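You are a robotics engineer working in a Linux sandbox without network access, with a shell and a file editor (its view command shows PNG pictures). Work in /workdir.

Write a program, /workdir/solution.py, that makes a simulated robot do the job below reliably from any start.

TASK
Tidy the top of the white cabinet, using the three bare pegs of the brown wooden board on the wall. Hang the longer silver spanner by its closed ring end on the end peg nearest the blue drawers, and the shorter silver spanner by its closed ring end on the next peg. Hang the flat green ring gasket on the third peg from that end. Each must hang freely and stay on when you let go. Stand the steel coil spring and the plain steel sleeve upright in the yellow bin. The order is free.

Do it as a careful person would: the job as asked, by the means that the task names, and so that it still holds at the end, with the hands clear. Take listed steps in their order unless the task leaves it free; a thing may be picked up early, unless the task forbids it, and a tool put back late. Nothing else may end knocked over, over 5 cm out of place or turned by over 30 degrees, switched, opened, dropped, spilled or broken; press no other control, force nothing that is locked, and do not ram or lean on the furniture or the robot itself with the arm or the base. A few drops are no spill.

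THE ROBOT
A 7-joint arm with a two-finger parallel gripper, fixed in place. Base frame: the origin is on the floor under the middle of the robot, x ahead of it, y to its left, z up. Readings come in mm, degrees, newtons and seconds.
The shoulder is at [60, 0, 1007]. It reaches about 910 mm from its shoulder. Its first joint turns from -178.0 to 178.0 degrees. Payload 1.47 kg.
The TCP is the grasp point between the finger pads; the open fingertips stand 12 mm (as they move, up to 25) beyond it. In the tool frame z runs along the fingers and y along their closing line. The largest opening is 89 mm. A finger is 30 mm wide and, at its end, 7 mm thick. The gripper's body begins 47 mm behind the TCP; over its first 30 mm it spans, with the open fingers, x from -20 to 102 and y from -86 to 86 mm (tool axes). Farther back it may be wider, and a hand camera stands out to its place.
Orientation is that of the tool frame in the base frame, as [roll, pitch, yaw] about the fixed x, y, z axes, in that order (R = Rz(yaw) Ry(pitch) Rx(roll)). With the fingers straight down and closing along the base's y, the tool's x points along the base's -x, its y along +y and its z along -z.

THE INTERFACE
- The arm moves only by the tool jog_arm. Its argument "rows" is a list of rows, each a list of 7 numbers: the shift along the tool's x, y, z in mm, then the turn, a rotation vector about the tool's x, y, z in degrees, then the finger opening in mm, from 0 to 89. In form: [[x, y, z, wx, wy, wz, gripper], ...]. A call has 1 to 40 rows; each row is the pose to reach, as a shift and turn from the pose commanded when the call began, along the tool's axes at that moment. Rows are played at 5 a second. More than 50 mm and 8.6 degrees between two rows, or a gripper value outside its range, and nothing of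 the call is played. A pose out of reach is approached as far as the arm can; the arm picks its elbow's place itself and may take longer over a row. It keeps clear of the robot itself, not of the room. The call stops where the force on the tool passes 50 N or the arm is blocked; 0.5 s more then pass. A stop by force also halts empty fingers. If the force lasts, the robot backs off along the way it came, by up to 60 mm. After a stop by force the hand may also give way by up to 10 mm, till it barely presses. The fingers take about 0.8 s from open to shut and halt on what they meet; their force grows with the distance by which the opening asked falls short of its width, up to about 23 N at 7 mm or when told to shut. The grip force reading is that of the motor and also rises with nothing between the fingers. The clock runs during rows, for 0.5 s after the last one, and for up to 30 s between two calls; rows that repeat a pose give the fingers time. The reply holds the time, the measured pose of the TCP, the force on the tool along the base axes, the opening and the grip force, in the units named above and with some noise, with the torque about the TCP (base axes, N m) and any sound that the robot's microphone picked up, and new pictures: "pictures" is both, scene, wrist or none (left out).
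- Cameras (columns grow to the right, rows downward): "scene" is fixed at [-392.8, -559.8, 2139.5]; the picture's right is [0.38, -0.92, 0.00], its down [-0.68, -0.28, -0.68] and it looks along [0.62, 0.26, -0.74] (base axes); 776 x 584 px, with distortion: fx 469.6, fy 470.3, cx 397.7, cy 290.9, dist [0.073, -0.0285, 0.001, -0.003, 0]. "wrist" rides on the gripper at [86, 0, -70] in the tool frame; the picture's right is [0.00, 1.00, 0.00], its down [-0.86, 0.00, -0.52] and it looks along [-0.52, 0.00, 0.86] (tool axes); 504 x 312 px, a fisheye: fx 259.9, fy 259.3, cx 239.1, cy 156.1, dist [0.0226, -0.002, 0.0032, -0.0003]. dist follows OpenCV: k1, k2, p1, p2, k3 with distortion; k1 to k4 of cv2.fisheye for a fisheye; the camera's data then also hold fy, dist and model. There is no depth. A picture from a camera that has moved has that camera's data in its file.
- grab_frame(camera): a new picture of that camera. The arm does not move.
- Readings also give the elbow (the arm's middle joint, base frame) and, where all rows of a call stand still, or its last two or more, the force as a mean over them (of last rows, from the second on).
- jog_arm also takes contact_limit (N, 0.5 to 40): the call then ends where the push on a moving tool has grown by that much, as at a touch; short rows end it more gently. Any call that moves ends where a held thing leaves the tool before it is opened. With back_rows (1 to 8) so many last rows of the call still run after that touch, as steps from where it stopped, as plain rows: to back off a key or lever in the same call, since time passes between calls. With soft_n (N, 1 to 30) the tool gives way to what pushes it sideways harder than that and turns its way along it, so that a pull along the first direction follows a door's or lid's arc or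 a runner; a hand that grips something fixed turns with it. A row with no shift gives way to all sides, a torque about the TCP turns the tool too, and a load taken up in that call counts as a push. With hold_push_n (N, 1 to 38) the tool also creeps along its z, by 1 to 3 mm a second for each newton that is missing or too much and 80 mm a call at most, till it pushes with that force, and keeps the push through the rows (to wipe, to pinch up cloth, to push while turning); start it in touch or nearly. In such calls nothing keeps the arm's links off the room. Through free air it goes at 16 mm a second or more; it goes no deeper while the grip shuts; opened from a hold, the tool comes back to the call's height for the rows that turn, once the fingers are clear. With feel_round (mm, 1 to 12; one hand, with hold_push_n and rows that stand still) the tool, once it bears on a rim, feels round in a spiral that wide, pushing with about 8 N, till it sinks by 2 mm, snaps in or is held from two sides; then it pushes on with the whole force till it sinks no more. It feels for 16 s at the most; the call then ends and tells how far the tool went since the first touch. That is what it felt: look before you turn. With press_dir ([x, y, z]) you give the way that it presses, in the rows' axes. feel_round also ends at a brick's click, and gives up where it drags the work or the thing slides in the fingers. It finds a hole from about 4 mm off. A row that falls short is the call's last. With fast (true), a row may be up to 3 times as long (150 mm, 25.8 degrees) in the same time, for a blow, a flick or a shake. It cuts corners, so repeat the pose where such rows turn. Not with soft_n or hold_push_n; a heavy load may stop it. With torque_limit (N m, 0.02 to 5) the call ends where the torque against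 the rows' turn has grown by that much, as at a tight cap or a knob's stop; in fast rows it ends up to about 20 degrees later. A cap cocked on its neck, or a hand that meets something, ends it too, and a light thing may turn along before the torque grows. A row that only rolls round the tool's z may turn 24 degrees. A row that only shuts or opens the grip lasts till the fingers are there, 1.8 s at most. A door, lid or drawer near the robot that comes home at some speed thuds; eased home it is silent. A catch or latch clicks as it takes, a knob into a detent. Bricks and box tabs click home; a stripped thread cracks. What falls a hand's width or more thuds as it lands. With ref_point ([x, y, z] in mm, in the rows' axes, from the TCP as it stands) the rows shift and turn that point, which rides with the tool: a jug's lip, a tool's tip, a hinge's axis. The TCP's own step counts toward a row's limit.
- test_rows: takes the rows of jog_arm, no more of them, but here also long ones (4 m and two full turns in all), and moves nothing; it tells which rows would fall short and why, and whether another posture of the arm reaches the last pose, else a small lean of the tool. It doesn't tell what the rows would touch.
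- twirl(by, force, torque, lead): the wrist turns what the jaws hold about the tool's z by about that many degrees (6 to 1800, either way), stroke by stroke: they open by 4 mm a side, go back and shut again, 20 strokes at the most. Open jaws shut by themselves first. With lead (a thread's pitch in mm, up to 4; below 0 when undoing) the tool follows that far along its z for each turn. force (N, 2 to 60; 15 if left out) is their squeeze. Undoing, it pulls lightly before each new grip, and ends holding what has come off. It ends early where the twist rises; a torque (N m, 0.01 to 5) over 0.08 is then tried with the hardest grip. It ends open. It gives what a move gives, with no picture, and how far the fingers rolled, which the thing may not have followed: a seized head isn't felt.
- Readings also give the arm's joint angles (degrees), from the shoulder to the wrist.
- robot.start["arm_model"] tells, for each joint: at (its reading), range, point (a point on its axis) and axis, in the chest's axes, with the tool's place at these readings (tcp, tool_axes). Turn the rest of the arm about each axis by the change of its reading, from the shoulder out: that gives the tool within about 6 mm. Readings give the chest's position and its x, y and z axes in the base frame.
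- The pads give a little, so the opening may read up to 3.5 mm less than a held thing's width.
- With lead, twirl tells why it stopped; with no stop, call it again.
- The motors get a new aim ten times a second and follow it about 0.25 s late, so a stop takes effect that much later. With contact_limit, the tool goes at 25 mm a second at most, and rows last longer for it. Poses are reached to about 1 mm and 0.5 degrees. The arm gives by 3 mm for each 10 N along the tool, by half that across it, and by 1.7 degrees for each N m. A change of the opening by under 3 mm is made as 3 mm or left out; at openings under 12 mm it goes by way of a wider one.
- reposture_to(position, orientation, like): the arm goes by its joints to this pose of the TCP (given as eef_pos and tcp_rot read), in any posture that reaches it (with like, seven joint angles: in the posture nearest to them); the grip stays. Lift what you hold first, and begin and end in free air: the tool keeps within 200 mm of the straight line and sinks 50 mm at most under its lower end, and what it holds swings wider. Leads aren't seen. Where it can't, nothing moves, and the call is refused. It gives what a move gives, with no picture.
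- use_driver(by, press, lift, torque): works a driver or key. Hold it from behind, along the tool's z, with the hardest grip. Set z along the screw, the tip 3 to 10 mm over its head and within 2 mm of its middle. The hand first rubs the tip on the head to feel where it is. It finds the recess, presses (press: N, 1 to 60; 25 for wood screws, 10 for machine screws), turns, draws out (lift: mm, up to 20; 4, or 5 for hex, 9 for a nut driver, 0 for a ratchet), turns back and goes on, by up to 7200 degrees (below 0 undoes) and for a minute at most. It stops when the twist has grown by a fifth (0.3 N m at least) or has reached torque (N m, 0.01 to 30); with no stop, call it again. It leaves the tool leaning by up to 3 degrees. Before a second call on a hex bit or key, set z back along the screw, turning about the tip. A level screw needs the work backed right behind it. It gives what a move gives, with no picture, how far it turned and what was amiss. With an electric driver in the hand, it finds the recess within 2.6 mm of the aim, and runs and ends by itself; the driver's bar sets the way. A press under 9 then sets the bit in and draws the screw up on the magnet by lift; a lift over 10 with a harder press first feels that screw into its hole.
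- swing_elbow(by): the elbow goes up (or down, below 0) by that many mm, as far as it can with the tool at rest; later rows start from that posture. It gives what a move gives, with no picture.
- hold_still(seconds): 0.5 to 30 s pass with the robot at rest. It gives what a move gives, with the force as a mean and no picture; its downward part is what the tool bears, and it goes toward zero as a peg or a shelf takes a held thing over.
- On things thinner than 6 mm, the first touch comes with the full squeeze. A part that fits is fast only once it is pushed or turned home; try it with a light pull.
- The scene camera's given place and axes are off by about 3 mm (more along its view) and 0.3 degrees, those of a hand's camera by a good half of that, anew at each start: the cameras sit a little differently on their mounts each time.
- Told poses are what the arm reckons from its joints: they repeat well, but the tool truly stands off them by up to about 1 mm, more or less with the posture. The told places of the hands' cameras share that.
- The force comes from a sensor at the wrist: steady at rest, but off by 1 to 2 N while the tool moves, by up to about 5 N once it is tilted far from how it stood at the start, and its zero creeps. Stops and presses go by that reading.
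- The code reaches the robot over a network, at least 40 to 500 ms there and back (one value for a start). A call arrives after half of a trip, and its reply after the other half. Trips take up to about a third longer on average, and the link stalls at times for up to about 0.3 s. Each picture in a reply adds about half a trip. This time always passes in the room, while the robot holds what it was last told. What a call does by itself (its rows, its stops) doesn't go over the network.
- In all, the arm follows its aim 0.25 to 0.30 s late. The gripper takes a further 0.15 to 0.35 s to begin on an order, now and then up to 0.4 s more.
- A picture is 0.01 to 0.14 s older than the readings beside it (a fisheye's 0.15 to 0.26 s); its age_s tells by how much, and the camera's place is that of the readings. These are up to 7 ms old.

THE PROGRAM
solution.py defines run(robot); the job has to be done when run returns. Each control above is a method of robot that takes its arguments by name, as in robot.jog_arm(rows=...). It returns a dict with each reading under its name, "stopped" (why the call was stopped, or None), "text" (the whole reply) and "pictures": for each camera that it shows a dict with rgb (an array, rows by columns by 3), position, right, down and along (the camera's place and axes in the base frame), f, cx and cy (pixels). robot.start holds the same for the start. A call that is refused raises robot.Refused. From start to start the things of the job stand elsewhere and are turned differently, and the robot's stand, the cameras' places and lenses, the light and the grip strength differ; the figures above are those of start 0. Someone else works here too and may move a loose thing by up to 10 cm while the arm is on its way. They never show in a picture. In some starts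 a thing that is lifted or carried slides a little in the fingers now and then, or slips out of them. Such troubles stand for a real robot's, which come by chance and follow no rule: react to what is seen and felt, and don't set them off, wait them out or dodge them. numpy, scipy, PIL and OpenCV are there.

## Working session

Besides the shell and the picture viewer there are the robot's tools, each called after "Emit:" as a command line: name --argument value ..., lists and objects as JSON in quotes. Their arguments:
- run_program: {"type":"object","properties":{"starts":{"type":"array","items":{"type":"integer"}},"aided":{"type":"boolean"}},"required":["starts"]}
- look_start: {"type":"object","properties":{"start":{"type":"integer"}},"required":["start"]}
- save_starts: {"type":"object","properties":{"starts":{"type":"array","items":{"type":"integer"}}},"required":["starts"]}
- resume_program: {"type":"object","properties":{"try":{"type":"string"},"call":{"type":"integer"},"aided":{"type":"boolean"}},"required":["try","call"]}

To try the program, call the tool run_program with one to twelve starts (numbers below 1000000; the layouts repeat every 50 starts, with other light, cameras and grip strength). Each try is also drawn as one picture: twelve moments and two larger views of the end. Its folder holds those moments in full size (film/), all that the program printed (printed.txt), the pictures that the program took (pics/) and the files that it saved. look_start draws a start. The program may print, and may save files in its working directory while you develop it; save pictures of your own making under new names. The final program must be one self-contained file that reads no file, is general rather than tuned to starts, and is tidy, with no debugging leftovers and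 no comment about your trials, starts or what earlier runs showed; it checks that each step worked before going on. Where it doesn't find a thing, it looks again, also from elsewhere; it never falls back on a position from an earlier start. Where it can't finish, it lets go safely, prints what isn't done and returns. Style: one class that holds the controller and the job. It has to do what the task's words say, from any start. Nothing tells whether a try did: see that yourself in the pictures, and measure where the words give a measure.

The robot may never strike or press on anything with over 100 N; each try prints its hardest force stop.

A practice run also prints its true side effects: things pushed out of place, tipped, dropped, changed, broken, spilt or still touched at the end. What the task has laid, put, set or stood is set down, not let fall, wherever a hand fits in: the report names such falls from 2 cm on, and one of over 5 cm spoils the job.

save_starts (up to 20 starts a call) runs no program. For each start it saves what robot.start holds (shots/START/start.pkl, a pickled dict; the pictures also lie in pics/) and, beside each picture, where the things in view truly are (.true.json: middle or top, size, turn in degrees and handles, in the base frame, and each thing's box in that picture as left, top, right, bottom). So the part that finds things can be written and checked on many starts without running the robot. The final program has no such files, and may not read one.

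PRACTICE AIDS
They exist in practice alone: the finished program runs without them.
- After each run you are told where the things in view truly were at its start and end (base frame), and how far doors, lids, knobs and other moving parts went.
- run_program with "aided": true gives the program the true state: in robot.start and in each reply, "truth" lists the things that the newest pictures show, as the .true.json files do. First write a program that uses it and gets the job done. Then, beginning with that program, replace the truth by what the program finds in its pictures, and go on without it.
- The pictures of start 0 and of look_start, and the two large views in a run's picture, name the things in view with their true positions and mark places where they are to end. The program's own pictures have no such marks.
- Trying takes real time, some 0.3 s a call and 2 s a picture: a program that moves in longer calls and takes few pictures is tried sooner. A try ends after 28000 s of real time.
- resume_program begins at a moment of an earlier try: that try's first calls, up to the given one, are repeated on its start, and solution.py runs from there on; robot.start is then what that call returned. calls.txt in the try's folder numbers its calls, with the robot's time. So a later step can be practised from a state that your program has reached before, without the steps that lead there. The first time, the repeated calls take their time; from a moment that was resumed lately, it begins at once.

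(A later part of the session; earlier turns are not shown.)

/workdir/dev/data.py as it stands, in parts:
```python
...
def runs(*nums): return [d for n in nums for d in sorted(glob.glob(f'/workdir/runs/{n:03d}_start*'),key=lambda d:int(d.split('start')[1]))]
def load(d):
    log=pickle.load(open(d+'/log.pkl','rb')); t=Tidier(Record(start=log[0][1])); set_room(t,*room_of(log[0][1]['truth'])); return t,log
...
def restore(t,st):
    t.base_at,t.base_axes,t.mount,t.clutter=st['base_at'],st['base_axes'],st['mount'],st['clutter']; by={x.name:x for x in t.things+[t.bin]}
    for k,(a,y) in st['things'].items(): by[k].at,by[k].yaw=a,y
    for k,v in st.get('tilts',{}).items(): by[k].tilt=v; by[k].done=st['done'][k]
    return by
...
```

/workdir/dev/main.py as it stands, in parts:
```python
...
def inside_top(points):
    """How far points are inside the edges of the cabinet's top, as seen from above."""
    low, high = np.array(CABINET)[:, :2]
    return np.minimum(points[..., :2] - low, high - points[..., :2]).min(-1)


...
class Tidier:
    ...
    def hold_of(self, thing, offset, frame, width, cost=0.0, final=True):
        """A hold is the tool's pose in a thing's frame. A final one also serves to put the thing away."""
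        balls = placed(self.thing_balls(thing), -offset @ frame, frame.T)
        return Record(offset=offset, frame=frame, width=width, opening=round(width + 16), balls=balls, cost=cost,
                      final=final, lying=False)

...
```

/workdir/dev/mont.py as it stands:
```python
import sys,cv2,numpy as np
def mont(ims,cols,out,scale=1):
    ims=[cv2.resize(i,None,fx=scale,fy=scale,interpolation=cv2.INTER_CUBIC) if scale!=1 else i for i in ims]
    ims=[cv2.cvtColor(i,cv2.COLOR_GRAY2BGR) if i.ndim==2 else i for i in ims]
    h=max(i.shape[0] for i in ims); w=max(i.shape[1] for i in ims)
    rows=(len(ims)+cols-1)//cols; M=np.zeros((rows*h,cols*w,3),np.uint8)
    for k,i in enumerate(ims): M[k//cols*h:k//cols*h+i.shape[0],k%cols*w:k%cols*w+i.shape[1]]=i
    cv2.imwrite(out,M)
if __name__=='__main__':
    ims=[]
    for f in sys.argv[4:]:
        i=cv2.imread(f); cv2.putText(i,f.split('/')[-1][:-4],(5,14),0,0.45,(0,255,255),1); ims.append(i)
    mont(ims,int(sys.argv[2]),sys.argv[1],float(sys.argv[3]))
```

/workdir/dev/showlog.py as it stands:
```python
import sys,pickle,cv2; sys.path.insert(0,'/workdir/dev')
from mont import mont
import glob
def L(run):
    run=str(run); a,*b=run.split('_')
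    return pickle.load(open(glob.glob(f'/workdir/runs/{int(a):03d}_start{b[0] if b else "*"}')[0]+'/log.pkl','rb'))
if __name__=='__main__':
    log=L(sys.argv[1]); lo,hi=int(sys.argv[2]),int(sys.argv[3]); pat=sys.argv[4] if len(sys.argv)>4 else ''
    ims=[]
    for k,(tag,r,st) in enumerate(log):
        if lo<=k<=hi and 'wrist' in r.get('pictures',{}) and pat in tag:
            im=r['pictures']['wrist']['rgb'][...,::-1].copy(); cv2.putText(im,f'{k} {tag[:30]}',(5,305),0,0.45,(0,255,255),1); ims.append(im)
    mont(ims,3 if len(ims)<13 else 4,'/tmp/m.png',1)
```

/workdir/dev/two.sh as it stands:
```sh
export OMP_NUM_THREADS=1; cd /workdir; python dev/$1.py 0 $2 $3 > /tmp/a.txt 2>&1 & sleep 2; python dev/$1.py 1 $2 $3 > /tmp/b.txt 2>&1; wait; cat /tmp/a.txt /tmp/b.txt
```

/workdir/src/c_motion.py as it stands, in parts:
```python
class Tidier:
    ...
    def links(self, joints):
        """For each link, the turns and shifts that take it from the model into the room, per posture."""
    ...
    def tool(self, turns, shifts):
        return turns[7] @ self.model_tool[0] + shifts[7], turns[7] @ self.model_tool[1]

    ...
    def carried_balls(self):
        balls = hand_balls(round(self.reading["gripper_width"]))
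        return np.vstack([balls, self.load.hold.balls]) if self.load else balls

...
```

Emit:
run_program --starts '[15,16,17,18,19,20,21,22]' --aided true

```text
start 15: the program ran to its end; ended at 425 s after 266 calls; force stops 0; side effects: none; picture: runs/020_start15/film.png
truly, at the start (base frame, mm): twenty-two millimeter ring spanner middle [316.0, -452.0, 903.0], turned -45.0 degrees; seal ring board sixth peg top [721.0, -22.0, 1404.0], turned -135.0 degrees; fourteen millimeter ring spanner middle [194.0, -538.0, 903.0], turned 52.0 degrees; seal ring board fifth peg top [629.0, 70.0, 1404.0], turned -135.0 degrees; ring gasket middle [81.0, -528.0, 901.0], turned -135.0 degrees; seal ring board fourth peg top [537.0, 162.0, 1404.0], turned -135.0 degrees; seal spring middle [243.0, -634.0, 925.0], turned 133.0 degrees; yellow parts bin middle [35.0, -778.0, 935.0], turned 67.0 degrees; sleeve for shrinking middle [378.0, -629.0, 935.0], turned 100.0 degrees; o-ring middle [354.0, 347.0, 1379.0], turned 135.0 degrees; o-ring middle [365.0, 358.0, 1379.0], turned 135.0 degrees
truly, at the end (base frame, mm): twenty-two millimeter ring spanner middle [722.0, -20.0, 1267.0], turned 135.0 degrees; seal ring board sixth peg top [721.0, -22.0, 1404.0], turned -135.0 degrees; fourteen millimeter ring spanner middle [629.0, 71.0, 1311.0], turned -175.0 degrees; seal ring board fifth peg top [629.0, 70.0, 1404.0], turned -135.0 degrees; ring gasket middle [535.0, 161.0, 1374.0], turned -45.0 degrees; seal ring board fourth peg top [537.0, 162.0, 1404.0], turned -135.0 degrees; seal spring middle [21.0, -744.0, 929.0], turned 99.0 degrees; yellow parts bin middle [35.0, -778.0, 935.0], turned 67.0 degrees; sleeve for shrinking middle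 [55.0, -818.0, 939.0], turned -180.0 degrees; o-ring middle [446.0, 255.0, 1379.0], turned 135.0 degrees; o-ring middle [457.0, 266.0, 1379.0], turned 135.0 degrees; o-ring middle [354.0, 347.0, 1379.0], turned 135.0 degrees; o-ring middle [365.0, 358.0, 1379.0], turned 135.0 degrees
truly, parts that move: o-ring drawer bank number nineteen drawer slides from 0 (shut) to 158 (open) mm: 0 at the start, 0 to 0 on the way, 0 at the end; o-ring drawer bank number thirteen drawer slides from 0 (shut) to 158 (open) mm: 0 at the start, 0 to 0 on the way, 0 at the end; o-ring drawer bank number twenty-five drawer slides from 0 (shut) to 158 (open) mm: 0 at the start, 0 to 0 on the way, 0 at the end; o-ring drawer bank number seven drawer slides from 0 (shut) to 158 (open) mm: 0 at the start, 0 to 0 on the way, 0 at the end; o-ring drawer bank number thirty-two drawer slides from 0 (shut) to 158 (open) mm: 0 at the start, 0 to 0 on the way, 0 at the end; o-ring drawer bank number thirty-three drawer slides from 0 (shut) to 158 (open) mm: 0 at the start, 0 to 0 on the way, 0 at the end; o-ring drawer bank number twenty-six drawer slides from 0 (shut) to 158 (open) mm: 0 at the start, 0 to 0 on the way, 0 at the end; o-ring drawer bank number thirty-one drawer slides from 0 (shut) to 158 (open) mm: 0 at the start, 0 to 0 on the way, 0 at the end
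Setback: the sleeve left the fingers. [155]
Setback: the sleeve left the fingers. [187]
All is done. [267]
real 846s robot 425s calls 267

start 16: the program ran to its end; ended at 825 s after 416 calls; force stops 0; side effects: none; picture: runs/020_start16/film.png
truly, at the start (base frame, mm): twenty-two millimeter ring spanner middle [483.0, 89.0, 903.0], turned 11.0 degrees; seal ring board sixth peg top [475.0, 694.0, 1404.0], turned -90.0 degrees; fourteen millimeter ring spanner middle [472.0, -11.0, 903.0], turned 1.0 degrees; seal ring board fifth peg top [345.0, 694.0, 1404.0], turned -90.0 degrees; ring gasket middle [444.0, -114.0, 901.0], turned -82.0 degrees; seal ring board fourth peg top [215.0, 694.0, 1404.0], turned -90.0 degrees; seal spring middle [784.0, -147.0, 925.0], turned 114.0 degrees; yellow parts bin middle [632.0, -281.0, 935.0], turned 85.0 degrees; sleeve for shrinking middle [767.0, 123.0, 935.0], turned 96.0 degrees; o-ring drawer bank number thirty-two drawer middle [683.0, 33.0, 1251.0], slid to 0.0 (shut 0.0, open 158.0); o-ring drawer bank number twenty-six drawer middle [683.0, 33.0, 1346.0], slid to 0.0 (shut 0.0, open 158.0); o-ring drawer bank number thirty-three drawer middle [683.0, -122.0, 1251.0], slid to 0.0 (shut 0.0, open 158.0); o-ring drawer bank number thirty-one drawer middle [683.0, 188.0, 1251.0], slid to 0.0 (shut 0.0, open 158.0); o-ring drawer bank number twenty-seven drawer middle [683.0, -122.0, 1346.0], slid to 0.0 (shut 0.0, open 158.0); o-ring drawer bank number twenty-five drawer middle [683.0, 188.0, 1346.0], slid to 0.0 (shut 0.0, open 158.0); o-ring drawer bank number twenty drawer middle [683.0, 33.0, 1441.0], slid to 0.0 (shut 0.0, open 158.0)
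truly, at the end (base frame, mm): twenty-two millimeter ring spanner middle [475.0, 696.0, 1267.0], turned 165.0 degrees; seal ring board sixth peg top [475.0, 694.0, 1404.0], turned -90.0 degrees; fourteen millimeter ring spanner middle [345.0, 695.0, 1311.0], turned 60.0 degrees; seal ring board fifth peg top [345.0, 694.0, 1404.0], turned -90.0 degrees; ring gasket middle [214.0, 689.0, 1374.0], turned -1.0 degrees; seal ring board fourth peg top [215.0, 694.0, 1404.0], turned -90.0 degrees; seal spring middle [544.0, -231.0, 929.0], turned 51.0 degrees; yellow parts bin middle [573.0, -234.0, 935.0], turned 83.0 degrees; sleeve for shrinking middle [606.0, -240.0, 939.0], turned -144.0 degrees; o-ring middle [85.0, 695.0, 1379.0], turned -180.0 degrees; o-ring middle [85.0, 711.0, 1379.0], turned 180.0 degrees; o-ring middle [-45.0, 695.0, 1379.0], turned -180.0 degrees; o-ring middle [-45.0, 711.0, 1379.0], turned 180.0 degrees
truly, parts that move: o-ring drawer bank number thirty-two drawer slides from 0 (shut) to 158 (open) mm: 0 at the start, 0 to 0 on the way, 0 at the end; o-ring drawer bank number twenty-six drawer slides from 0 (shut) to 158 (open) mm: 0 at the start, 0 to 0 on the way, 0 at the end; o-ring drawer bank number thirty-three drawer slides from 0 (shut) to 158 (open) mm: 0 at the start, 0 to 0 on the way, 0 at the end; o-ring drawer bank number thirty-one drawer slides from 0 (shut) to 158 (open) mm: 0 at the start, 0 to 0 on the way, 0 at the end; o-ring drawer bank number twenty-seven drawer slides from 0 (shut) to 158 (open) mm: 0 at the start, 0 to 0 on the way, 0 at the end; o-ring drawer bank number twenty-five drawer slides from 0 (shut) to 158 (open) mm: 0 at the start, 0 to 0 on the way, 0 at the end; o-ring drawer bank number twenty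 drawer slides from 0 (shut) to 158 (open) mm: 0 at the start, 0 to 0 on the way, 0 at the end; o-ring drawer bank number nineteen drawer slides from 0 (shut) to 158 (open) mm: 0 at the start, 0 to 0 on the way, 0 at the end
Setback: the sleeve left the fingers. [146]
Setback: the coil spring left the fingers. [181]
Setback: the hand touched something on its way in. [208]
Setback: the coil spring left the fingers. [246]
Setback: the sleeve left the fingers. [336]
All is done. [417]
real 1567s robot 824s calls 417

start 17: the program ran to its end; ended at 477 s after 258 calls; force stops 0; side effects: none; picture: runs/020_start17/film.png
truly, at the start (base frame, mm): twenty-two millimeter ring spanner middle [357.0, -290.0, 903.0], turned 126.0 degrees; seal ring board sixth peg top [756.0, 155.0, 1404.0], turned -135.0 degrees; fourteen millimeter ring spanner middle [235.0, -295.0, 903.0], turned 133.0 degrees; seal ring board fifth peg top [664.0, 247.0, 1404.0], turned -135.0 degrees; ring gasket middle [91.0, -373.0, 901.0], turned -102.0 degrees; seal ring board fourth peg top [572.0, 339.0, 1404.0], turned -135.0 degrees; seal spring middle [331.0, -709.0, 925.0], turned -98.0 degrees; yellow parts bin middle [8.0, -694.0, 935.0], turned -8.0 degrees; sleeve for shrinking middle [214.0, -427.0, 935.0], turned 35.0 degrees; o-ring drawer bank number thirty-one drawer middle [545.0, -350.0, 1251.0], slid to 0.0 (shut 0.0, open 158.0); o-ring drawer bank number twenty-five drawer middle [545.0, -350.0, 1346.0], slid to 0.0 (shut 0.0, open 158.0)
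truly, at the end (base frame, mm): twenty-two millimeter ring spanner middle [756.0, 155.0, 1266.0], turned 151.0 degrees; seal ring board sixth peg top [756.0, 155.0, 1404.0], turned -135.0 degrees; fourteen millimeter ring spanner middle [665.0, 248.0, 1311.0], turned 21.0 degrees; seal ring board fifth peg top [664.0, 247.0, 1404.0], turned -135.0 degrees; ring gasket middle [571.0, 338.0, 1374.0], turned -46.0 degrees; seal ring board fourth peg top [572.0, 339.0, 1404.0], turned -135.0 degrees; seal spring middle [12.0, -666.0, 929.0], turned -143.0 degrees; yellow parts bin middle [8.0, -694.0, 935.0], turned -8.0 degrees; sleeve for shrinking middle [0.0, -757.0, 939.0], turned 14.0 degrees; stubby screwdriver middle [-110.0, -597.0, 916.0], turned -135.0 degrees; packing foam middle [113.0, -849.0, 913.0]; o-ring drawer bank number thirty-five drawer middle [106.0, -789.0, 1251.0], slid to 0.0 (shut 0.0, open 158.0); o-ring drawer bank number thirty-six drawer middle [-3.0, -898.0, 1251.0], slid to 0.0 (shut 0.0, open 158.0); o-ring drawer bank number thirty-four drawer middle [216.0, -679.0, 1251.0], slid to 0.0 (shut 0.0, open 158.0); o-ring drawer bank number twenty-nine drawer middle [106.0, -789.0, 1346.0], slid to 0.0 (shut 0.0, open 158.0); seal parts cabinet carbon rings drawer middle [119.0, -473.0, 794.0], slid to 0.0 (shut 0.0, open 396.0)
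truly, parts that move: o-ring drawer bank number thirty-one drawer slides from 0 (shut) to 158 (open) mm: 0 at the start, 0 to 0 on the way, 0 at the end; o-ring drawer bank number twenty-five drawer slides from 0 (shut) to 158 (open) mm: 0 at the start, 0 to 0 on the way, 0 at the end; o-ring drawer bank number nineteen drawer slides from 0 (shut) to 158 (open) mm: 0 at the start, 0 to 0 on the way, 0 at the end; o-ring drawer bank number thirteen drawer slides from 0 (shut) to 158 (open) mm: 0 at the start, 0 to 0 on the way, 0 at the end; o-ring drawer bank number twenty-six drawer slides from 0 (shut) to 158 (open) mm: 0 at the start, 0 to 0 on the way, 0 at the end; o-ring drawer bank number thirty-two drawer slides from 0 (shut) to 158 (open) mm: 0 at the start, 0 to 0 on the way, 0 at the end; o-ring drawer bank number twenty drawer slides from 0 (shut) to 158 (open) mm: 0 at the start, 0 to 0 on the way, 0 at the end; o-ring drawer bank number thirty-three drawer slides from 0 (shut) to 158 (open) mm: 0 at the start, 0 to 0 on the way, 0 at the end
Setback: the sleeve is not seen where it was. [144]
All is done. [259]
real 952s robot 477s calls 259

start 18: the program ran to its end; ended at 349 s after 208 calls; force stops 0; side effects: none; picture: runs/020_start18/film.png
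truly, at the start (base frame, mm): twenty-two millimeter ring spanner middle [314.0, -342.0, 903.0], turned -45.0 degrees; seal ring board sixth peg top [756.0, 84.0, 1404.0], turned -135.0 degrees; fourteen millimeter ring spanner middle [188.0, -437.0, 903.0], turned -44.0 degrees; seal ring board fifth peg top [664.0, 176.0, 1404.0], turned -135.0 degrees; ring gasket middle [57.0, -431.0, 901.0], turned -144.0 degrees; seal ring board fourth peg top [572.0, 268.0, 1404.0], turned -135.0 degrees; seal spring middle [460.0, -578.0, 925.0], turned 49.0 degrees; yellow parts bin middle [-2.0, -751.0, 935.0], turned -119.0 degrees; sleeve for shrinking middle [341.0, -755.0, 935.0], turned -103.0 degrees; o-ring middle [481.0, 361.0, 1379.0], turned 135.0 degrees
truly, at the end (base frame, mm): twenty-two millimeter ring spanner middle [757.0, 85.0, 1267.0], turned -98.0 degrees; seal ring board sixth peg top [756.0, 84.0, 1404.0], turned -135.0 degrees; fourteen millimeter ring spanner middle [665.0, 178.0, 1311.0], turned -163.0 degrees; seal ring board fifth peg top [664.0, 176.0, 1404.0], turned -135.0 degrees; ring gasket middle [572.0, 267.0, 1374.0], turned -44.0 degrees; seal ring board fourth peg top [572.0, 268.0, 1404.0], turned -135.0 degrees; seal spring middle [-42.0, -760.0, 929.0], turned -17.0 degrees; yellow parts bin middle [-2.0, -751.0, 935.0], turned -119.0 degrees; sleeve for shrinking middle [48.0, -779.0, 939.0], turned -99.0 degrees; o-ring middle [481.0, 361.0, 1379.0], turned 135.0 degrees; o-ring middle [492.0, 372.0, 1379.0], turned 135.0 degrees; o-ring middle [389.0, 453.0, 1379.0], turned 135.0 degrees; o-ring middle [400.0, 464.0, 1379.0], turned 135.0 degrees
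truly, parts that move: o-ring drawer bank number nineteen drawer slides from 0 (shut) to 158 (open) mm: 0 at the start, 0 to 0 on the way, 0 at the end; o-ring drawer bank number twenty-five drawer slides from 0 (shut) to 158 (open) mm: 0 at the start, 0 to 0 on the way, 0 at the end; o-ring drawer bank number thirteen drawer slides from 0 (shut) to 158 (open) mm: 0 at the start, 0 to 0 on the way, 0 at the end; o-ring drawer bank number thirty-one drawer slides from 0 (shut) to 158 (open) mm: 0 at the start, 0 to 0 on the way, 0 at the end; o-ring drawer bank number twenty-six drawer slides from 0 (shut) to 158 (open) mm: 0 at the start, 0 to 0 on the way, 0 at the end; o-ring drawer bank number thirty-two drawer slides from 0 (shut) to 158 (open) mm: 0 at the start, 0 to 0 on the way, 0 at the end; o-ring drawer bank number twenty drawer slides from 0 (shut) to 158 (open) mm: 0 at the start, 0 to 0 on the way, 0 at the end; o-ring drawer bank number thirty-three drawer slides from 0 (shut) to 158 (open) mm: 0 at the start, 0 to 0 on the way, 0 at the end
All is done. [209]
real 721s robot 349s calls 209

start 19: the program ran to its end; ended at 448 s after 252 calls; force stops 0; side effects: none; picture: runs/020_start19/film.png
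truly, at the start (base frame, mm): twenty-two millimeter ring spanner middle [542.0, 122.0, 903.0], turned -177.0 degrees; seal ring board sixth peg top [475.0, 694.0, 1404.0], turned -90.0 degrees; fourteen millimeter ring spanner middle [434.0, 5.0, 903.0], turned -33.0 degrees; seal ring board fifth peg top [345.0, 694.0, 1404.0], turned -90.0 degrees; ring gasket middle [412.0, -175.0, 901.0], turned -66.0 degrees; seal ring board fourth peg top [215.0, 694.0, 1404.0], turned -90.0 degrees; seal spring middle [674.0, -39.0, 925.0], turned -125.0 degrees; yellow parts bin middle [725.0, -254.0, 935.0], turned -8.0 degrees; sleeve for shrinking middle [813.0, -97.0, 935.0], turned 78.0 degrees; o-ring drawer bank number thirty-two drawer middle [683.0, 33.0, 1251.0], slid to 0.0 (shut 0.0, open 158.0); o-ring drawer bank number thirty-three drawer middle [683.0, -122.0, 1251.0], slid to 0.0 (shut 0.0, open 158.0); o-ring drawer bank number twenty-six drawer middle [683.0, 33.0, 1346.0], slid to 0.0 (shut 0.0, open 158.0); o-ring drawer bank number twenty-seven drawer middle [683.0, -122.0, 1346.0], slid to 0.0 (shut 0.0, open 158.0); o-ring drawer bank number thirty-one drawer middle [683.0, 188.0, 1251.0], slid to 0.0 (shut 0.0, open 158.0); o-ring drawer bank number twenty drawer middle [683.0, 33.0, 1441.0], slid to 0.0 (shut 0.0, open 158.0); o-ring drawer bank number twenty-five drawer middle [683.0, 188.0, 1346.0], slid to 0.0 (shut 0.0, open 158.0)
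truly, at the end (base frame, mm): twenty-two millimeter ring spanner middle [475.0, 695.0, 1267.0], turned -131.0 degrees; seal ring board sixth peg top [475.0, 694.0, 1404.0], turned -90.0 degrees; fourteen millimeter ring spanner middle [345.0, 695.0, 1311.0], turned 54.0 degrees; seal ring board fifth peg top [345.0, 694.0, 1404.0], turned -90.0 degrees; ring gasket middle [215.0, 690.0, 1370.0], turned -1.0 degrees; seal ring board fourth peg top [215.0, 694.0, 1404.0], turned -90.0 degrees; seal spring middle [750.0, -291.0, 929.0], turned -148.0 degrees; yellow parts bin middle [725.0, -254.0, 935.0], turned -8.0 degrees; sleeve for shrinking middle [731.0, -228.0, 939.0], turned 66.0 degrees; o-ring middle [85.0, 695.0, 1379.0], turned -180.0 degrees; o-ring middle [85.0, 711.0, 1379.0], turned 180.0 degrees; o-ring middle [-45.0, 695.0, 1379.0], turned -180.0 degrees; o-ring middle [-45.0, 711.0, 1379.0], turned 180.0 degrees
truly, parts that move: o-ring drawer bank number thirty-two drawer slides from 0 (shut) to 158 (open) mm: 0 at the start, 0 to 0 on the way, 0 at the end; o-ring drawer bank number thirty-three drawer slides from 0 (shut) to 158 (open) mm: 0 at the start, 0 to 0 on the way, 0 at the end; o-ring drawer bank number twenty-six drawer slides from 0 (shut) to 158 (open) mm: 0 at the start, 0 to 0 on the way, 0 at the end; o-ring drawer bank number twenty-seven drawer slides from 0 (shut) to 158 (open) mm: 0 at the start, 0 to 0 on the way, 0 at the end; o-ring drawer bank number thirty-one drawer slides from 0 (shut) to 158 (open) mm: 0 at the start, 0 to 0 on the way, 0 at the end; o-ring drawer bank number twenty drawer slides from 0 (shut) to 158 (open) mm: 0 at the start, 0 to 0 on the way, 0 at the end; o-ring drawer bank number twenty-five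 drawer slides from 0 (shut) to 158 (open) mm: 0 at the start, 0 to 0 on the way, 0 at the end; o-ring drawer bank number thirty-four drawer slides from 0 (shut) to 158 (open) mm: 0 at the start, 0 to 0 on the way, 0 at the end
Setback: the shorter spanner left the fingers. [103]
All is done. [253]
real 798s robot 448s calls 253

start 20: the program ran to its end; ended at 464 s after 248 calls; force stops 0; side effects: none; picture: runs/020_start20/film.png
truly, at the start (base frame, mm): twenty-two millimeter ring spanner middle [643.0, -106.0, 903.0], turned 120.0 degrees; seal ring board sixth peg top [525.0, 544.0, 1404.0], turned -90.0 degrees; fourteen millimeter ring spanner middle [421.0, -156.0, 903.0], turned -13.0 degrees; seal ring board fifth peg top [395.0, 544.0, 1404.0], turned -90.0 degrees; ring gasket middle [453.0, -300.0, 901.0], turned -52.0 degrees; seal ring board fourth peg top [265.0, 544.0, 1404.0], turned -90.0 degrees; seal spring middle [743.0, -291.0, 925.0], turned -110.0 degrees; yellow parts bin middle [559.0, -560.0, 935.0], turned -21.0 degrees; sleeve for shrinking middle [837.0, -126.0, 935.0], turned 16.0 degrees; o-ring drawer bank number thirty-one drawer middle [733.0, 38.0, 1251.0], slid to 0.0 (shut 0.0, open 158.0); o-ring drawer bank number twenty-five drawer middle [733.0, 38.0, 1346.0], slid to 0.0 (shut 0.0, open 158.0); o-ring drawer bank number thirty-two drawer middle [733.0, -117.0, 1251.0], slid to 0.0 (shut 0.0, open 158.0); o-ring drawer bank number twenty-six drawer middle [733.0, -117.0, 1346.0], slid to 0.0 (shut 0.0, open 158.0)
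truly, at the end (base frame, mm): twenty-two millimeter ring spanner middle [525.0, 547.0, 1267.0], turned 36.0 degrees; seal ring board sixth peg top [525.0, 544.0, 1404.0], turned -90.0 degrees; fourteen millimeter ring spanner middle [395.0, 546.0, 1311.0], turned 29.0 degrees; seal ring board fifth peg top [395.0, 544.0, 1404.0], turned -90.0 degrees; ring gasket middle [265.0, 542.0, 1370.0], turned 1.0 degrees; seal ring board fourth peg top [265.0, 544.0, 1404.0], turned -90.0 degrees; seal spring middle [575.0, -599.0, 929.0], turned -116.0 degrees; yellow parts bin middle [559.0, -560.0, 935.0], turned -21.0 degrees; sleeve for shrinking middle [570.0, -532.0, 939.0], turned 14.0 degrees; o-ring middle [135.0, 545.0, 1379.0], turned -180.0 degrees; o-ring middle [135.0, 561.0, 1379.0], turned 180.0 degrees; o-ring middle [5.0, 545.0, 1379.0], turned -180.0 degrees; o-ring middle [5.0, 561.0, 1379.0], turned 180.0 degrees
truly, parts that move: o-ring drawer bank number thirty-one drawer slides from 0 (shut) to 158 (open) mm: 0 at the start, 0 to 0 on the way, 0 at the end; o-ring drawer bank number twenty-five drawer slides from 0 (shut) to 158 (open) mm: 0 at the start, 0 to 0 on the way, 0 at the end; o-ring drawer bank number thirty-two drawer slides from 0 (shut) to 158 (open) mm: 0 at the start, 0 to 0 on the way, 0 at the end; o-ring drawer bank number twenty-six drawer slides from 0 (shut) to 158 (open) mm: 0 at the start, 0 to 0 on the way, 0 at the end; o-ring drawer bank number nineteen drawer slides from 0 (shut) to 158 (open) mm: 0 at the start, 0 to 0 on the way, 0 at the end; o-ring drawer bank number thirty-three drawer slides from 0 (shut) to 158 (open) mm: 0 at the start, 0 to 0 on the way, 0 at the end; o-ring drawer bank number twenty-seven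 drawer slides from 0 (shut) to 158 (open) mm: 0 at the start, 0 to 0 on the way, 0 at the end; o-ring drawer bank number twenty drawer slides from 0 (shut) to 158 (open) mm: 0 at the start, 0 to 0 on the way, 0 at the end
Setback: the coil spring is not seen where it was. [162]
All is done. [249]
real 787s robot 464s calls 249

start 21: the program ran to its end; ended at 330 s after 199 calls; force stops 0; side effects: none; picture: runs/020_start21/film.png
truly, at the start (base frame, mm): twenty-two millimeter ring spanner middle [466.0, -120.0, 903.0], turned 0.0 degrees; seal ring board sixth peg top [475.0, 494.0, 1404.0], turned -90.0 degrees; fourteen millimeter ring spanner middle [417.0, -230.0, 903.0], turned 17.0 degrees; seal ring board fifth peg top [345.0, 494.0, 1404.0], turned -90.0 degrees; ring gasket middle [383.0, -350.0, 901.0], turned -162.0 degrees; seal ring board fourth peg top [215.0, 494.0, 1404.0], turned -90.0 degrees; seal spring middle [669.0, -397.0, 925.0], turned 92.0 degrees; yellow parts bin middle [509.0, -621.0, 935.0], turned -128.0 degrees; sleeve for shrinking middle [743.0, -431.0, 935.0], turned 148.0 degrees; o-ring drawer bank number thirty-one drawer middle [683.0, -12.0, 1251.0], slid to 0.0 (shut 0.0, open 158.0); o-ring drawer bank number twenty-five drawer middle [683.0, -12.0, 1346.0], slid to 0.0 (shut 0.0, open 158.0); o-ring drawer bank number thirty-two drawer middle [683.0, -167.0, 1251.0], slid to 0.0 (shut 0.0, open 158.0); o-ring drawer bank number twenty-six drawer middle [683.0, -167.0, 1346.0], slid to 0.0 (shut 0.0, open 158.0); o-ring drawer bank number nineteen drawer middle [683.0, -12.0, 1441.0], slid to 0.0 (shut 0.0, open 158.0); o-ring drawer bank number twenty drawer middle [683.0, -167.0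, 1441.0], slid to 0.0 (shut 0.0, open 158.0)
truly, at the end (base frame, mm): twenty-two millimeter ring spanner middle [475.0, 495.0, 1266.0], turned 34.0 degrees; seal ring board sixth peg top [475.0, 494.0, 1404.0], turned -90.0 degrees; fourteen millimeter ring spanner middle [345.0, 496.0, 1311.0], turned 15.0 degrees; seal ring board fifth peg top [345.0, 494.0, 1404.0], turned -90.0 degrees; ring gasket middle [216.0, 491.0, 1373.0], turned 3.0 degrees; seal ring board fourth peg top [215.0, 494.0, 1404.0], turned -90.0 degrees; seal spring middle [482.0, -601.0, 929.0], turned 50.0 degrees; yellow parts bin middle [509.0, -621.0, 935.0], turned -128.0 degrees; sleeve for shrinking middle [532.0, -640.0, 939.0], turned 86.0 degrees; o-ring middle [85.0, 495.0, 1379.0], turned -180.0 degrees; o-ring middle [85.0, 511.0, 1379.0], turned 180.0 degrees; o-ring middle [-45.0, 495.0, 1379.0], turned -180.0 degrees; o-ring middle [-45.0, 511.0, 1379.0], turned 180.0 degrees
truly, parts that move: o-ring drawer bank number thirty-one drawer slides from 0 (shut) to 158 (open) mm: 0 at the start, 0 to 0 on the way, 0 at the end; o-ring drawer bank number twenty-five drawer slides from 0 (shut) to 158 (open) mm: 0 at the start, 0 to 0 on the way, 0 at the end; o-ring drawer bank number thirty-two drawer slides from 0 (shut) to 158 (open) mm: 0 at the start, 0 to 0 on the way, 0 at the end; o-ring drawer bank number twenty-six drawer slides from 0 (shut) to 158 (open) mm: 0 at the start, 0 to 0 on the way, 0 at the end; o-ring drawer bank number nineteen drawer slides from 0 (shut) to 158 (open) mm: 0 at the start, 0 to 0 on the way, 0 at the end; o-ring drawer bank number twenty drawer slides from 0 (shut) to 158 (open) mm: 0 at the start, 0 to 0 on the way, 0 at the end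; o-ring drawer bank number thirteen drawer slides from 0 (shut) to 158 (open) mm: 0 at the start, 0 to 0 on the way, 0 at the end; o-ring drawer bank number thirty-three drawer slides from 0 (shut) to 158 (open) mm: 0 at the start, 0 to 0 on the way, 0 at the end
All is done. [200]
real 665s robot 330s calls 200

start 22: the program ran to its end; ended at 319 s after 199 calls; force stops 0; side effects: none; picture: runs/020_start22/film.png
truly, at the start (base frame, mm): twenty-two millimeter ring spanner middle [351.0, -417.0, 903.0], turned -45.0 degrees; seal ring board sixth peg top [756.0, 13.0, 1404.0], turned -135.0 degrees; fourteen millimeter ring spanner middle [251.0, -459.0, 903.0], turned -45.0 degrees; seal ring board fifth peg top [664.0, 105.0, 1404.0], turned -135.0 degrees; ring gasket middle [111.0, -524.0, 901.0], turned 52.0 degrees; seal spring middle [150.0, -752.0, 925.0], turned -151.0 degrees; yellow parts bin middle [5.0, -830.0, 935.0], turned 16.0 degrees; sleeve for shrinking middle [247.0, -780.0, 935.0], turned -69.0 degrees; o-ring middle [481.0, 290.0, 1379.0], turned 135.0 degrees; o-ring middle [492.0, 301.0, 1379.0], turned 135.0 degrees
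truly, at the end (base frame, mm): twenty-two millimeter ring spanner middle [758.0, 16.0, 1267.0], turned 55.0 degrees; seal ring board sixth peg top [756.0, 13.0, 1404.0], turned -135.0 degrees; fourteen millimeter ring spanner middle [666.0, 107.0, 1311.0], turned -3.0 degrees; seal ring board fifth peg top [664.0, 105.0, 1404.0], turned -135.0 degrees; ring gasket middle [570.0, 196.0, 1374.0], turned 134.0 degrees; seal ring board fourth peg top [572.0, 197.0, 1404.0], turned -135.0 degrees; seal spring middle [-3.0, -805.0, 929.0], turned -147.0 degrees; yellow parts bin middle [5.0, -830.0, 935.0], turned 16.0 degrees; sleeve for shrinking middle [14.0, -864.0, 939.0], turned -80.0 degrees; o-ring middle [481.0, 290.0, 1379.0], turned 135.0 degrees; o-ring middle [492.0, 301.0, 1379.0], turned 135.0 degrees; o-ring middle [389.0, 382.0, 1379.0], turned 135.0 degrees; o-ring middle [400.0, 393.0, 1379.0], turned 135.0 degrees
truly, parts that move: o-ring drawer bank number nineteen drawer slides from 0 (shut) to 158 (open) mm: 0 at the start, 0 to 0 on the way, 0 at the end; o-ring drawer bank number thirty-two drawer slides from 0 (shut) to 158 (open) mm: 0 at the start, 0 to 0 on the way, 0 at the end; o-ring drawer bank number thirty-three drawer slides from 0 (shut) to 158 (open) mm: 0 at the start, 0 to 0 on the way, 0 at the end; o-ring drawer bank number twenty-six drawer slides from 0 (shut) to 158 (open) mm: 0 at the start, 0 to 0 on the way, 0 at the end; o-ring drawer bank number thirty-one drawer slides from 0 (shut) to 158 (open) mm: 0 at the start, 0 to 0 on the way, 0 at the end; o-ring drawer bank number twenty-seven drawer slides from 0 (shut) to 158 (open) mm: 0 at the start, 0 to 0 on the way, 0 at the end; o-ring drawer bank number twenty-five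 drawer slides from 0 (shut) to 158 (open) mm: 0 at the start, 0 to 0 on the way, 0 at the end; o-ring drawer bank number twenty drawer slides from 0 (shut) to 158 (open) mm: 0 at the start, 0 to 0 on the way, 0 at the end
All is done. [200]
real 688s robot 319s calls 200
```

```bash
cd /workdir; grep -E "slide|SAY|PLAN|TRUTH|REFUSED|stopped in row.*go_in|left the tool" runs/020_start16/calls.log | cut -c1-200 | sed -n '4,80p'; cat runs/020_start16/printed.txt | tail -5; grep -E "slide|SAY|PLAN|TRUTH|REFUSED|left the tool" runs/020_start15/calls.log | cut -c1-200 | sed -n '4,80p'
```

```text
PLAN sleeve tilt 50  cost 9 merit 28 
145 take>back_out>jog jog 31 t 262.0 at [  92.8 -727.5 1055. ] q [ 20 -19 -23 137  50  25 -75] F [0.3, 0.2, -0.8] w 0.0 stopped in row 28: the held thing left the tool; the commanded pose is now the m
SAY Setback: the sleeve left the fingers.
   TRUTH moved sleeve [767.0, 123.0, 935.0] [681.0, 10.0, 924.0] tilt 94
PLAN coil spring tilt 40  cost 5 merit 17 park
180 take>back_out>jog jog 30 t 337.0 at [  92.  -797.2 1038.3] q [ -9 -16   3 138 -26  21  37] F [0.1, -0.2, -0.7] w 31.9 stopped in row 30: the held thing left the tool; the commanded pose is now the
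SAY Setback: the coil spring left the fingers.
   TRUTH moved spring [784.0, -147.0, 925.0] [588.0, -14.0, 922.0] tilt 90
PLAN coil spring tilt 75 LYING cost 1 merit 18 park
   TRUTH moved bin [632.0, -281.0, 935.0] [572.0, -237.0, 935.0] tilt 0
SAY Setback: the hand touched something on its way in.
PLAN coil spring tilt 90e LYING cost 11 merit 20 park
245 park>set_down>go_in>jog jog 7 t 481.7 at [ -75.4 -762.1 1019.3] q [ -9 -27   3 134   2  73  88] F [-0.3, -0.1, -0.7] w 39.1 stopped in row 4: the held thing left the tool; the commanded pose is no
SAY Setback: the coil spring left the fingers.
   TRUTH moved spring [588.0, -14.0, 922.0] [398.0, -20.0, 922.0] tilt 90
PLAN coil spring tilt 65 LYING cost 0 merit 24 park
   TRUTH moved spring [398.0, -20.0, 922.0] [456.0, -27.0, 925.0] tilt 0
PLAN coil spring tilt 12  cost 4 merit 32 
   slide true [-4.6  0.2  0.7] tilt 0
   slide true [-4.   0.2  0.6] tilt 0
   slide true [-4.3 -1.   0.5] tilt 0
PLAN sleeve tilt 135 LYING cost 15 merit 14 park
335 park>set_down>travel>get_to>sweep>sweep rep 0 t 680.5 at [  19.7 -713.7 1036.7] q [ -4 -31   6 148  12  28 -18] F [0.1, 0.1, -1.2] w 9.6 the held thing left the tool; the commanded pose is now the
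SAY Setback: the sleeve left the fingers.
   TRUTH moved sleeve [681.0, 10.0, 924.0] [316.0, -52.0, 922.0] tilt 89
PLAN sleeve tilt 65 LYING cost 0 merit 26 park
   TRUTH moved sleeve [316.0, -52.0, 922.0] [462.0, -67.0, 935.0] tilt 0
PLAN sleeve tilt 22  cost 3 merit 34 
   slide true [-0.4  0.2 -0.7] tilt 0
   slide true [-0.3 -0.3 -0.1] tilt 0
   slide true [-0.   0.1 -0.6] tilt 0
SAY All is done.
Setback: the hand touched something on its way in. [208]
Setback: the coil spring left the fingers. [246]
Setback: the sleeve left the fingers. [336]
All is done. [417]
real 1567s robot 824s calls 417
PLAN sleeve tilt 35  cost 7 merit 28 
154 take>back_out>jog jog 20 t 252.4 at [ 107.1 -685.6 1031.7] q [-59   6  -5 114   2  25  -1] F [0.4, 0.3, 0.0] w 24.3 stopped in row 11: the held thing left the tool; the commanded pose is now the m
SAY Setback: the sleeve left the fingers.
   TRUTH moved sleeve [378.0, -629.0, 935.0] [366.0, -571.0, 935.0] tilt 0
PLAN sleeve tilt 22  cost 6 merit 28 
186 take>back_out>jog jog 17 t 300.0 at [  54.8 -654.  1049. ] q [-59   0  -3 111   0  47   0] F [0.3, 0.1, -0.3] w 26.0 stopped in row 13: the held thing left the tool; the commanded pose is now the 
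SAY Setback: the sleeve left the fingers.
   TRUTH moved sleeve [366.0, -571.0, 935.0] [280.0, -518.0, 924.0] tilt 94
PLAN sleeve tilt 56 LYING cost 1 merit 28 
   slide true [-0.3  0.9  1.6] tilt 0
   slide true [-0.3  0.8 -3.2] tilt 2
PLAN coil spring tilt 22  cost 10 merit 28 
   slide true [ 1.1  1.3 -0.1] tilt 0
   slide true [0.9 0.9 0.1] tilt 0
   slide true [ 0.5  0.9 -0.2] tilt 0
SAY All is done.
```

```bash
cd /workdir; awk '/PLAN coil spring tilt 75/{f=1} f{print} /PLAN coil spring tilt 90e/{exit}' runs/020_start16/calls.log | cut -c1-250 | grep -v "survey>look_down" | head -40; python dev/showlog.py 20_16 196 213
```

```text
PLAN coil spring tilt 75 LYING cost 1 merit 18 park
202 take>travel>get_to>sweep rep 0 t 388.9 at [ -10.2 -982.  1072.9] q [-14 -16 -18 122   0  54  45] F [-0.2, 0.4, -0.7] w 88.4   real 33.2
203 take>travel>get_to>sweep rep 0 t 390.5 at [  76.1 -994.  1034.6] q [-20  15 -17  90  23  77  50] F [-0.3, -0.2, -0.7] w 88.4   real 3.4
204 take>grip jog 4 t 392.6 at [  76.  -993.9 1034.6] q [-20  15 -17  90  23  77  50] F [-0.2, 0.3, -0.9] w 59.7   real 4.1
206 take>see_again>look ['wrist']
   TRUTH moved bin [632.0, -281.0, 935.0] [572.0, -237.0, 935.0] tilt 0
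   locate take>see_again spring 1 0.30 [ 110.  -771.1  921.5] 85 tilt 90/90 err [ 1.   2.1 -0.5] 2
207 take>go_in>jog jog 15 t 400.2 at [  84.8 -907.1  995.5] q [-13   8 -14 105  22  66  58] F [0.1, 0.4, 0.9] w 59.7 stopped in row 15: the force on the tool changed by as much as was asked; the commanded pose now lies on the row's line, as far along
SAY Setback: the hand touched something on its way in.
208 back_out>jog jog 14 t 403.8 at [  75.  -994.1 1033.3] q [-20  14 -17  90  23  76  50] F [-0.2, 0.0, -0.6] w 59.7   real 6.2
209 survey>grip jog 4 t 405.9 at [  74.9 -994.  1033.1] q [-20  14 -17  90  23  76  50] F [-0.3, -0.1, -0.7] w 88.4   real 3.3
   locate survey>search bin 5 0.57 [  99.9 -969.3  900. ] -7 err [-0.2 -0.3  0. ] 0.1
   locate survey>search sleeve 5 0.25 [  15. -957.  904.] 0 tilt 0/94 err [-189.4 -232.3   15. ]
   locate survey>search sleeve 5 0.49 [ 171.8 -720.2  926. ] -6 tilt 94/94 err [ 2.1  0.7 -0.3] 0
   locate survey>search spring 5 0.25 [ 166.2 -899.   900. ] 0 tilt 0/90 err [  54.8 -150.5    3. ]
   locate survey>search spring 5 0.35 [ 111.1 -773.6  921.5] 85 tilt 90/90 err [ 1.7 -0.2 -0.5] 3
PLAN coil spring tilt 90e LYING cost 11 merit 20 park
```

View /tmp/m.png

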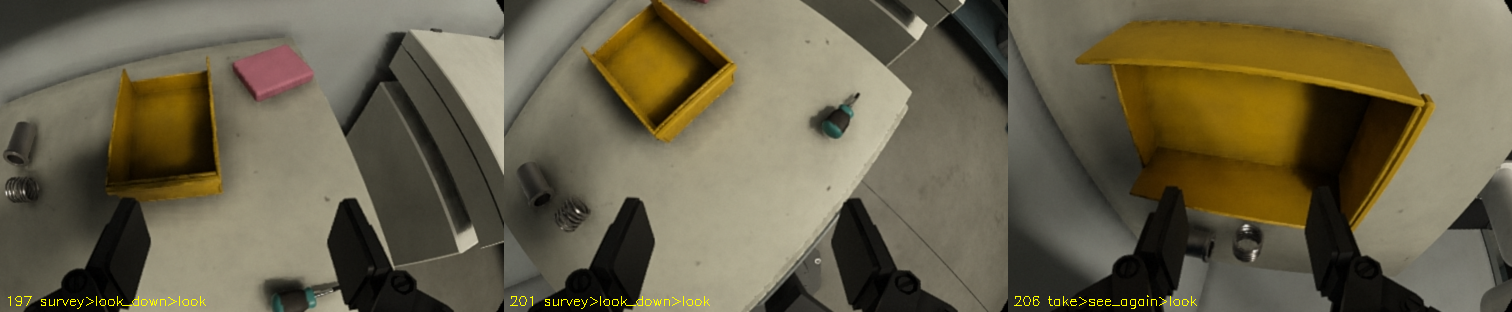

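```bash
cd /workdir; cat > dev/t26.py <<'E'
import sys; sys.path.insert(0,'/workdir/dev')
from data import *
part=int(sys.argv[1]); n=0
for d in runs(18,19,20)[part::2]:
    t,log=load(d); i=1
    while i<len(log):
        if not log[i][0].endswith('sweep'): i+=1; continue
        j=i
        while j+1<len(log) and log[j+1][0].endswith('sweep'): j+=1
        st=log[i][2]; by=restore(t,st); t.reading=log[i-1][1]; t.load=None
        if st['load']: th=by[st['load'][0]]; t.load=Record(hold=t.hold_of(th,st['load'][1],st['load'][2],th.width))
        b=t.carried_balls(); Q=[np.array(log[k][1]['joint angles']) for k in range(i-1,j+1)]
        c=np.vstack([np.linspace(a,b_,15) for a,b_ in zip(Q,Q[1:])]); at,fr=t.tool(*t.links(c))
        P=at[:,None]+b[:,:3]@fr.transpose(0,2,1); z=np.where(inside_top(P)>0,P[...,2]-b[:,3],2000).min(1)-900; n+=1
        if z.min()<80: print(d[-8:],i,log[i][0][:30],'load' if st['load'] else '','ends %.0f %.0f min %.0f'%(z[0],z[-1],z.min()))
        i=j+1
print(n)
E
bash dev/two.sh t26
```

```text
_start55 45 hang>travel>sweep>sweep load ends 85 1100 min 78
_start55 81 hang>travel>sweep>sweep>sweep load ends 91 1100 min 44
_start63 41 hang>travel>sweep>sweep load ends 85 1100 min 62
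_start63 75 hang>travel>sweep>sweep load ends 91 1100 min 67
9_start5 43 hang>travel>sweep>sweep load ends 89 1100 min 79
9_start5 77 hang>travel>sweep>sweep>sweep load ends 93 1100 min 44
_start13 42 hang>travel>sweep>sweep load ends 91 1100 min 44
_start13 79 hang>travel>sweep>sweep load ends 92 1100 min 56
_start13 174 park>set_down>travel>sweep load ends 74 99 min 74
_start13 272 stand_in_bin>set_down>travel>s load ends 99 103 min 73
_start15 27 take>travel>get_to>sweep>sweep  ends 247 111 min 69
_start15 44 hang>travel>get_to>sweep>sweep load ends 87 1100 min 80
_start17 48 hang>travel>get_to>sweep>sweep load ends 87 1100 min 45
_start17 121 hang>travel>get_to>sweep>sweep load ends 93 1100 min 26
_start17 191 take>travel>get_to>sweep  ends 138 114 min 62
_start17 253 confirm>look_down>face>get_to>  ends 1100 118 min 35
_start19 245 confirm>look_at_pegs>face>get_  ends 136 1100 min 32
220
_start58 65 hang>travel>sweep>sweep>sweep load ends 87 1100 min 45
_start58 100 hang>travel>sweep>sweep load ends 91 1100 min 59
_start64 83 hang>travel>sweep>sweep load ends 91 1100 min 55
_start64 183 stand_in_bin>set_down>travel>s load ends 1100 105 min 56
_start64 211 stand_in_bin>set_down>travel>s load ends 100 104 min 79
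9_start8 64 hang>travel>sweep>sweep load ends 90 1100 min 44
9_start8 97 hang>travel>sweep>sweep load ends 91 1100 min 59
9_start8 232 park>set_down>travel>sweep load ends 98 99 min 43
9_start8 242 take>travel>sweep  ends 109 110 min 65
9_start8 256 park>set_down>travel>sweep>swe load ends 99 99 min 65
_start14 45 hang>travel>sweep>sweep>sweep load ends 87 1100 min 28
_start14 216 confirm>look_at_pegs>face>trav  ends 137 1100 min 53
_start16 42 hang>travel>get_to>sweep>sweep load ends 90 1100 min 68
_start16 80 hang>travel>get_to>sweep>sweep load ends 91 1100 min 53
_start18 47 hang>travel>get_to>sweep>sweep load ends 88 1100 min 51
_start18 155 stand_in_bin>set_down>travel>g load ends 99 103 min 76
_start18 184 stand_in_bin>set_down>travel>g load ends 99 104 min 77
_start20 209 take>travel>get_to>sweep  ends 118 146 min 66
_start20 225 stand_in_bin>set_down>travel>g load ends 99 103 min 49
_start22 26 take>travel>get_to>sweep>sweep  ends 248 112 min 48
_start22 43 hang>travel>get_to>sweep>sweep load ends 90 1100 min 49
_start22 117 hang>travel>get_to>sweep>sweep load ends 94 1100 min 28
232
```

```bash
cd /workdir; for d in runs/01[2-9]_* runs/020_*; do awk -v d=${d#runs/} '/^PLAN/{p=$2" "$3; slip=0} /left the fingers|slid down|did not|caught|met nothing/{slip=1} /park>/{slip=1} /^[0-9]/{last=$1" "$2} /TRUTH moved/{ if(!slip) print d, "plan:",p, "|", $3,$4,$5,$7,$8, last}' $d/calls.log; done
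```

```text
015_start1 plan: coil spring | spring [68.0, -566.0, [9.0, -609.0, 238 take>go_in>see_again>look
015_start2 plan: sleeve tilt | sleeve [332.0, -506.0, [367.0, -420.0, 127 take>go_in>see_again>look
016_start11 plan: coil spring | spring [491.0, -639.0, [573.0, -613.0, 134 take>go_in>see_again>look
016_start6 plan: sleeve tilt | sleeve [799.0, -172.0, [813.0, -73.0, 179 take>go_in>see_again>look
017_start13 plan: sleeve tilt | sleeve [821.0, -119.0, [863.0, -146.0, 373 survey>look_down>look
018_start55 plan: coil spring | spring [695.0, -230.0, [632.0, -238.0, 172 take>go_in>see_again>look
018_start63 plan: sleeve tilt | sleeve [741.0, -40.0, [751.0, -112.0, 141 take>go_in>see_again>look
018_start64 plan: sleeve tilt | sleeve [474.0, -643.0, [402.0, -605.0, 149 take>go_in>see_again>look
019_start13 plan: sleeve tilt | sleeve [741.0, -40.0, [695.0, -110.0, 140 take>go_in>see_again>look
020_start16 plan: coil spring | bin [632.0, -281.0, [572.0, -237.0, 206 take>see_again>look
020_start17 plan: longer spanner | sleeve [214.0, -427.0, [237.0, -484.0, 35 take>see_again>look
020_start20 plan: coil spring | spring [743.0, -291.0, [649.0, -267.0, 161 take>go_in>see_again>look
```

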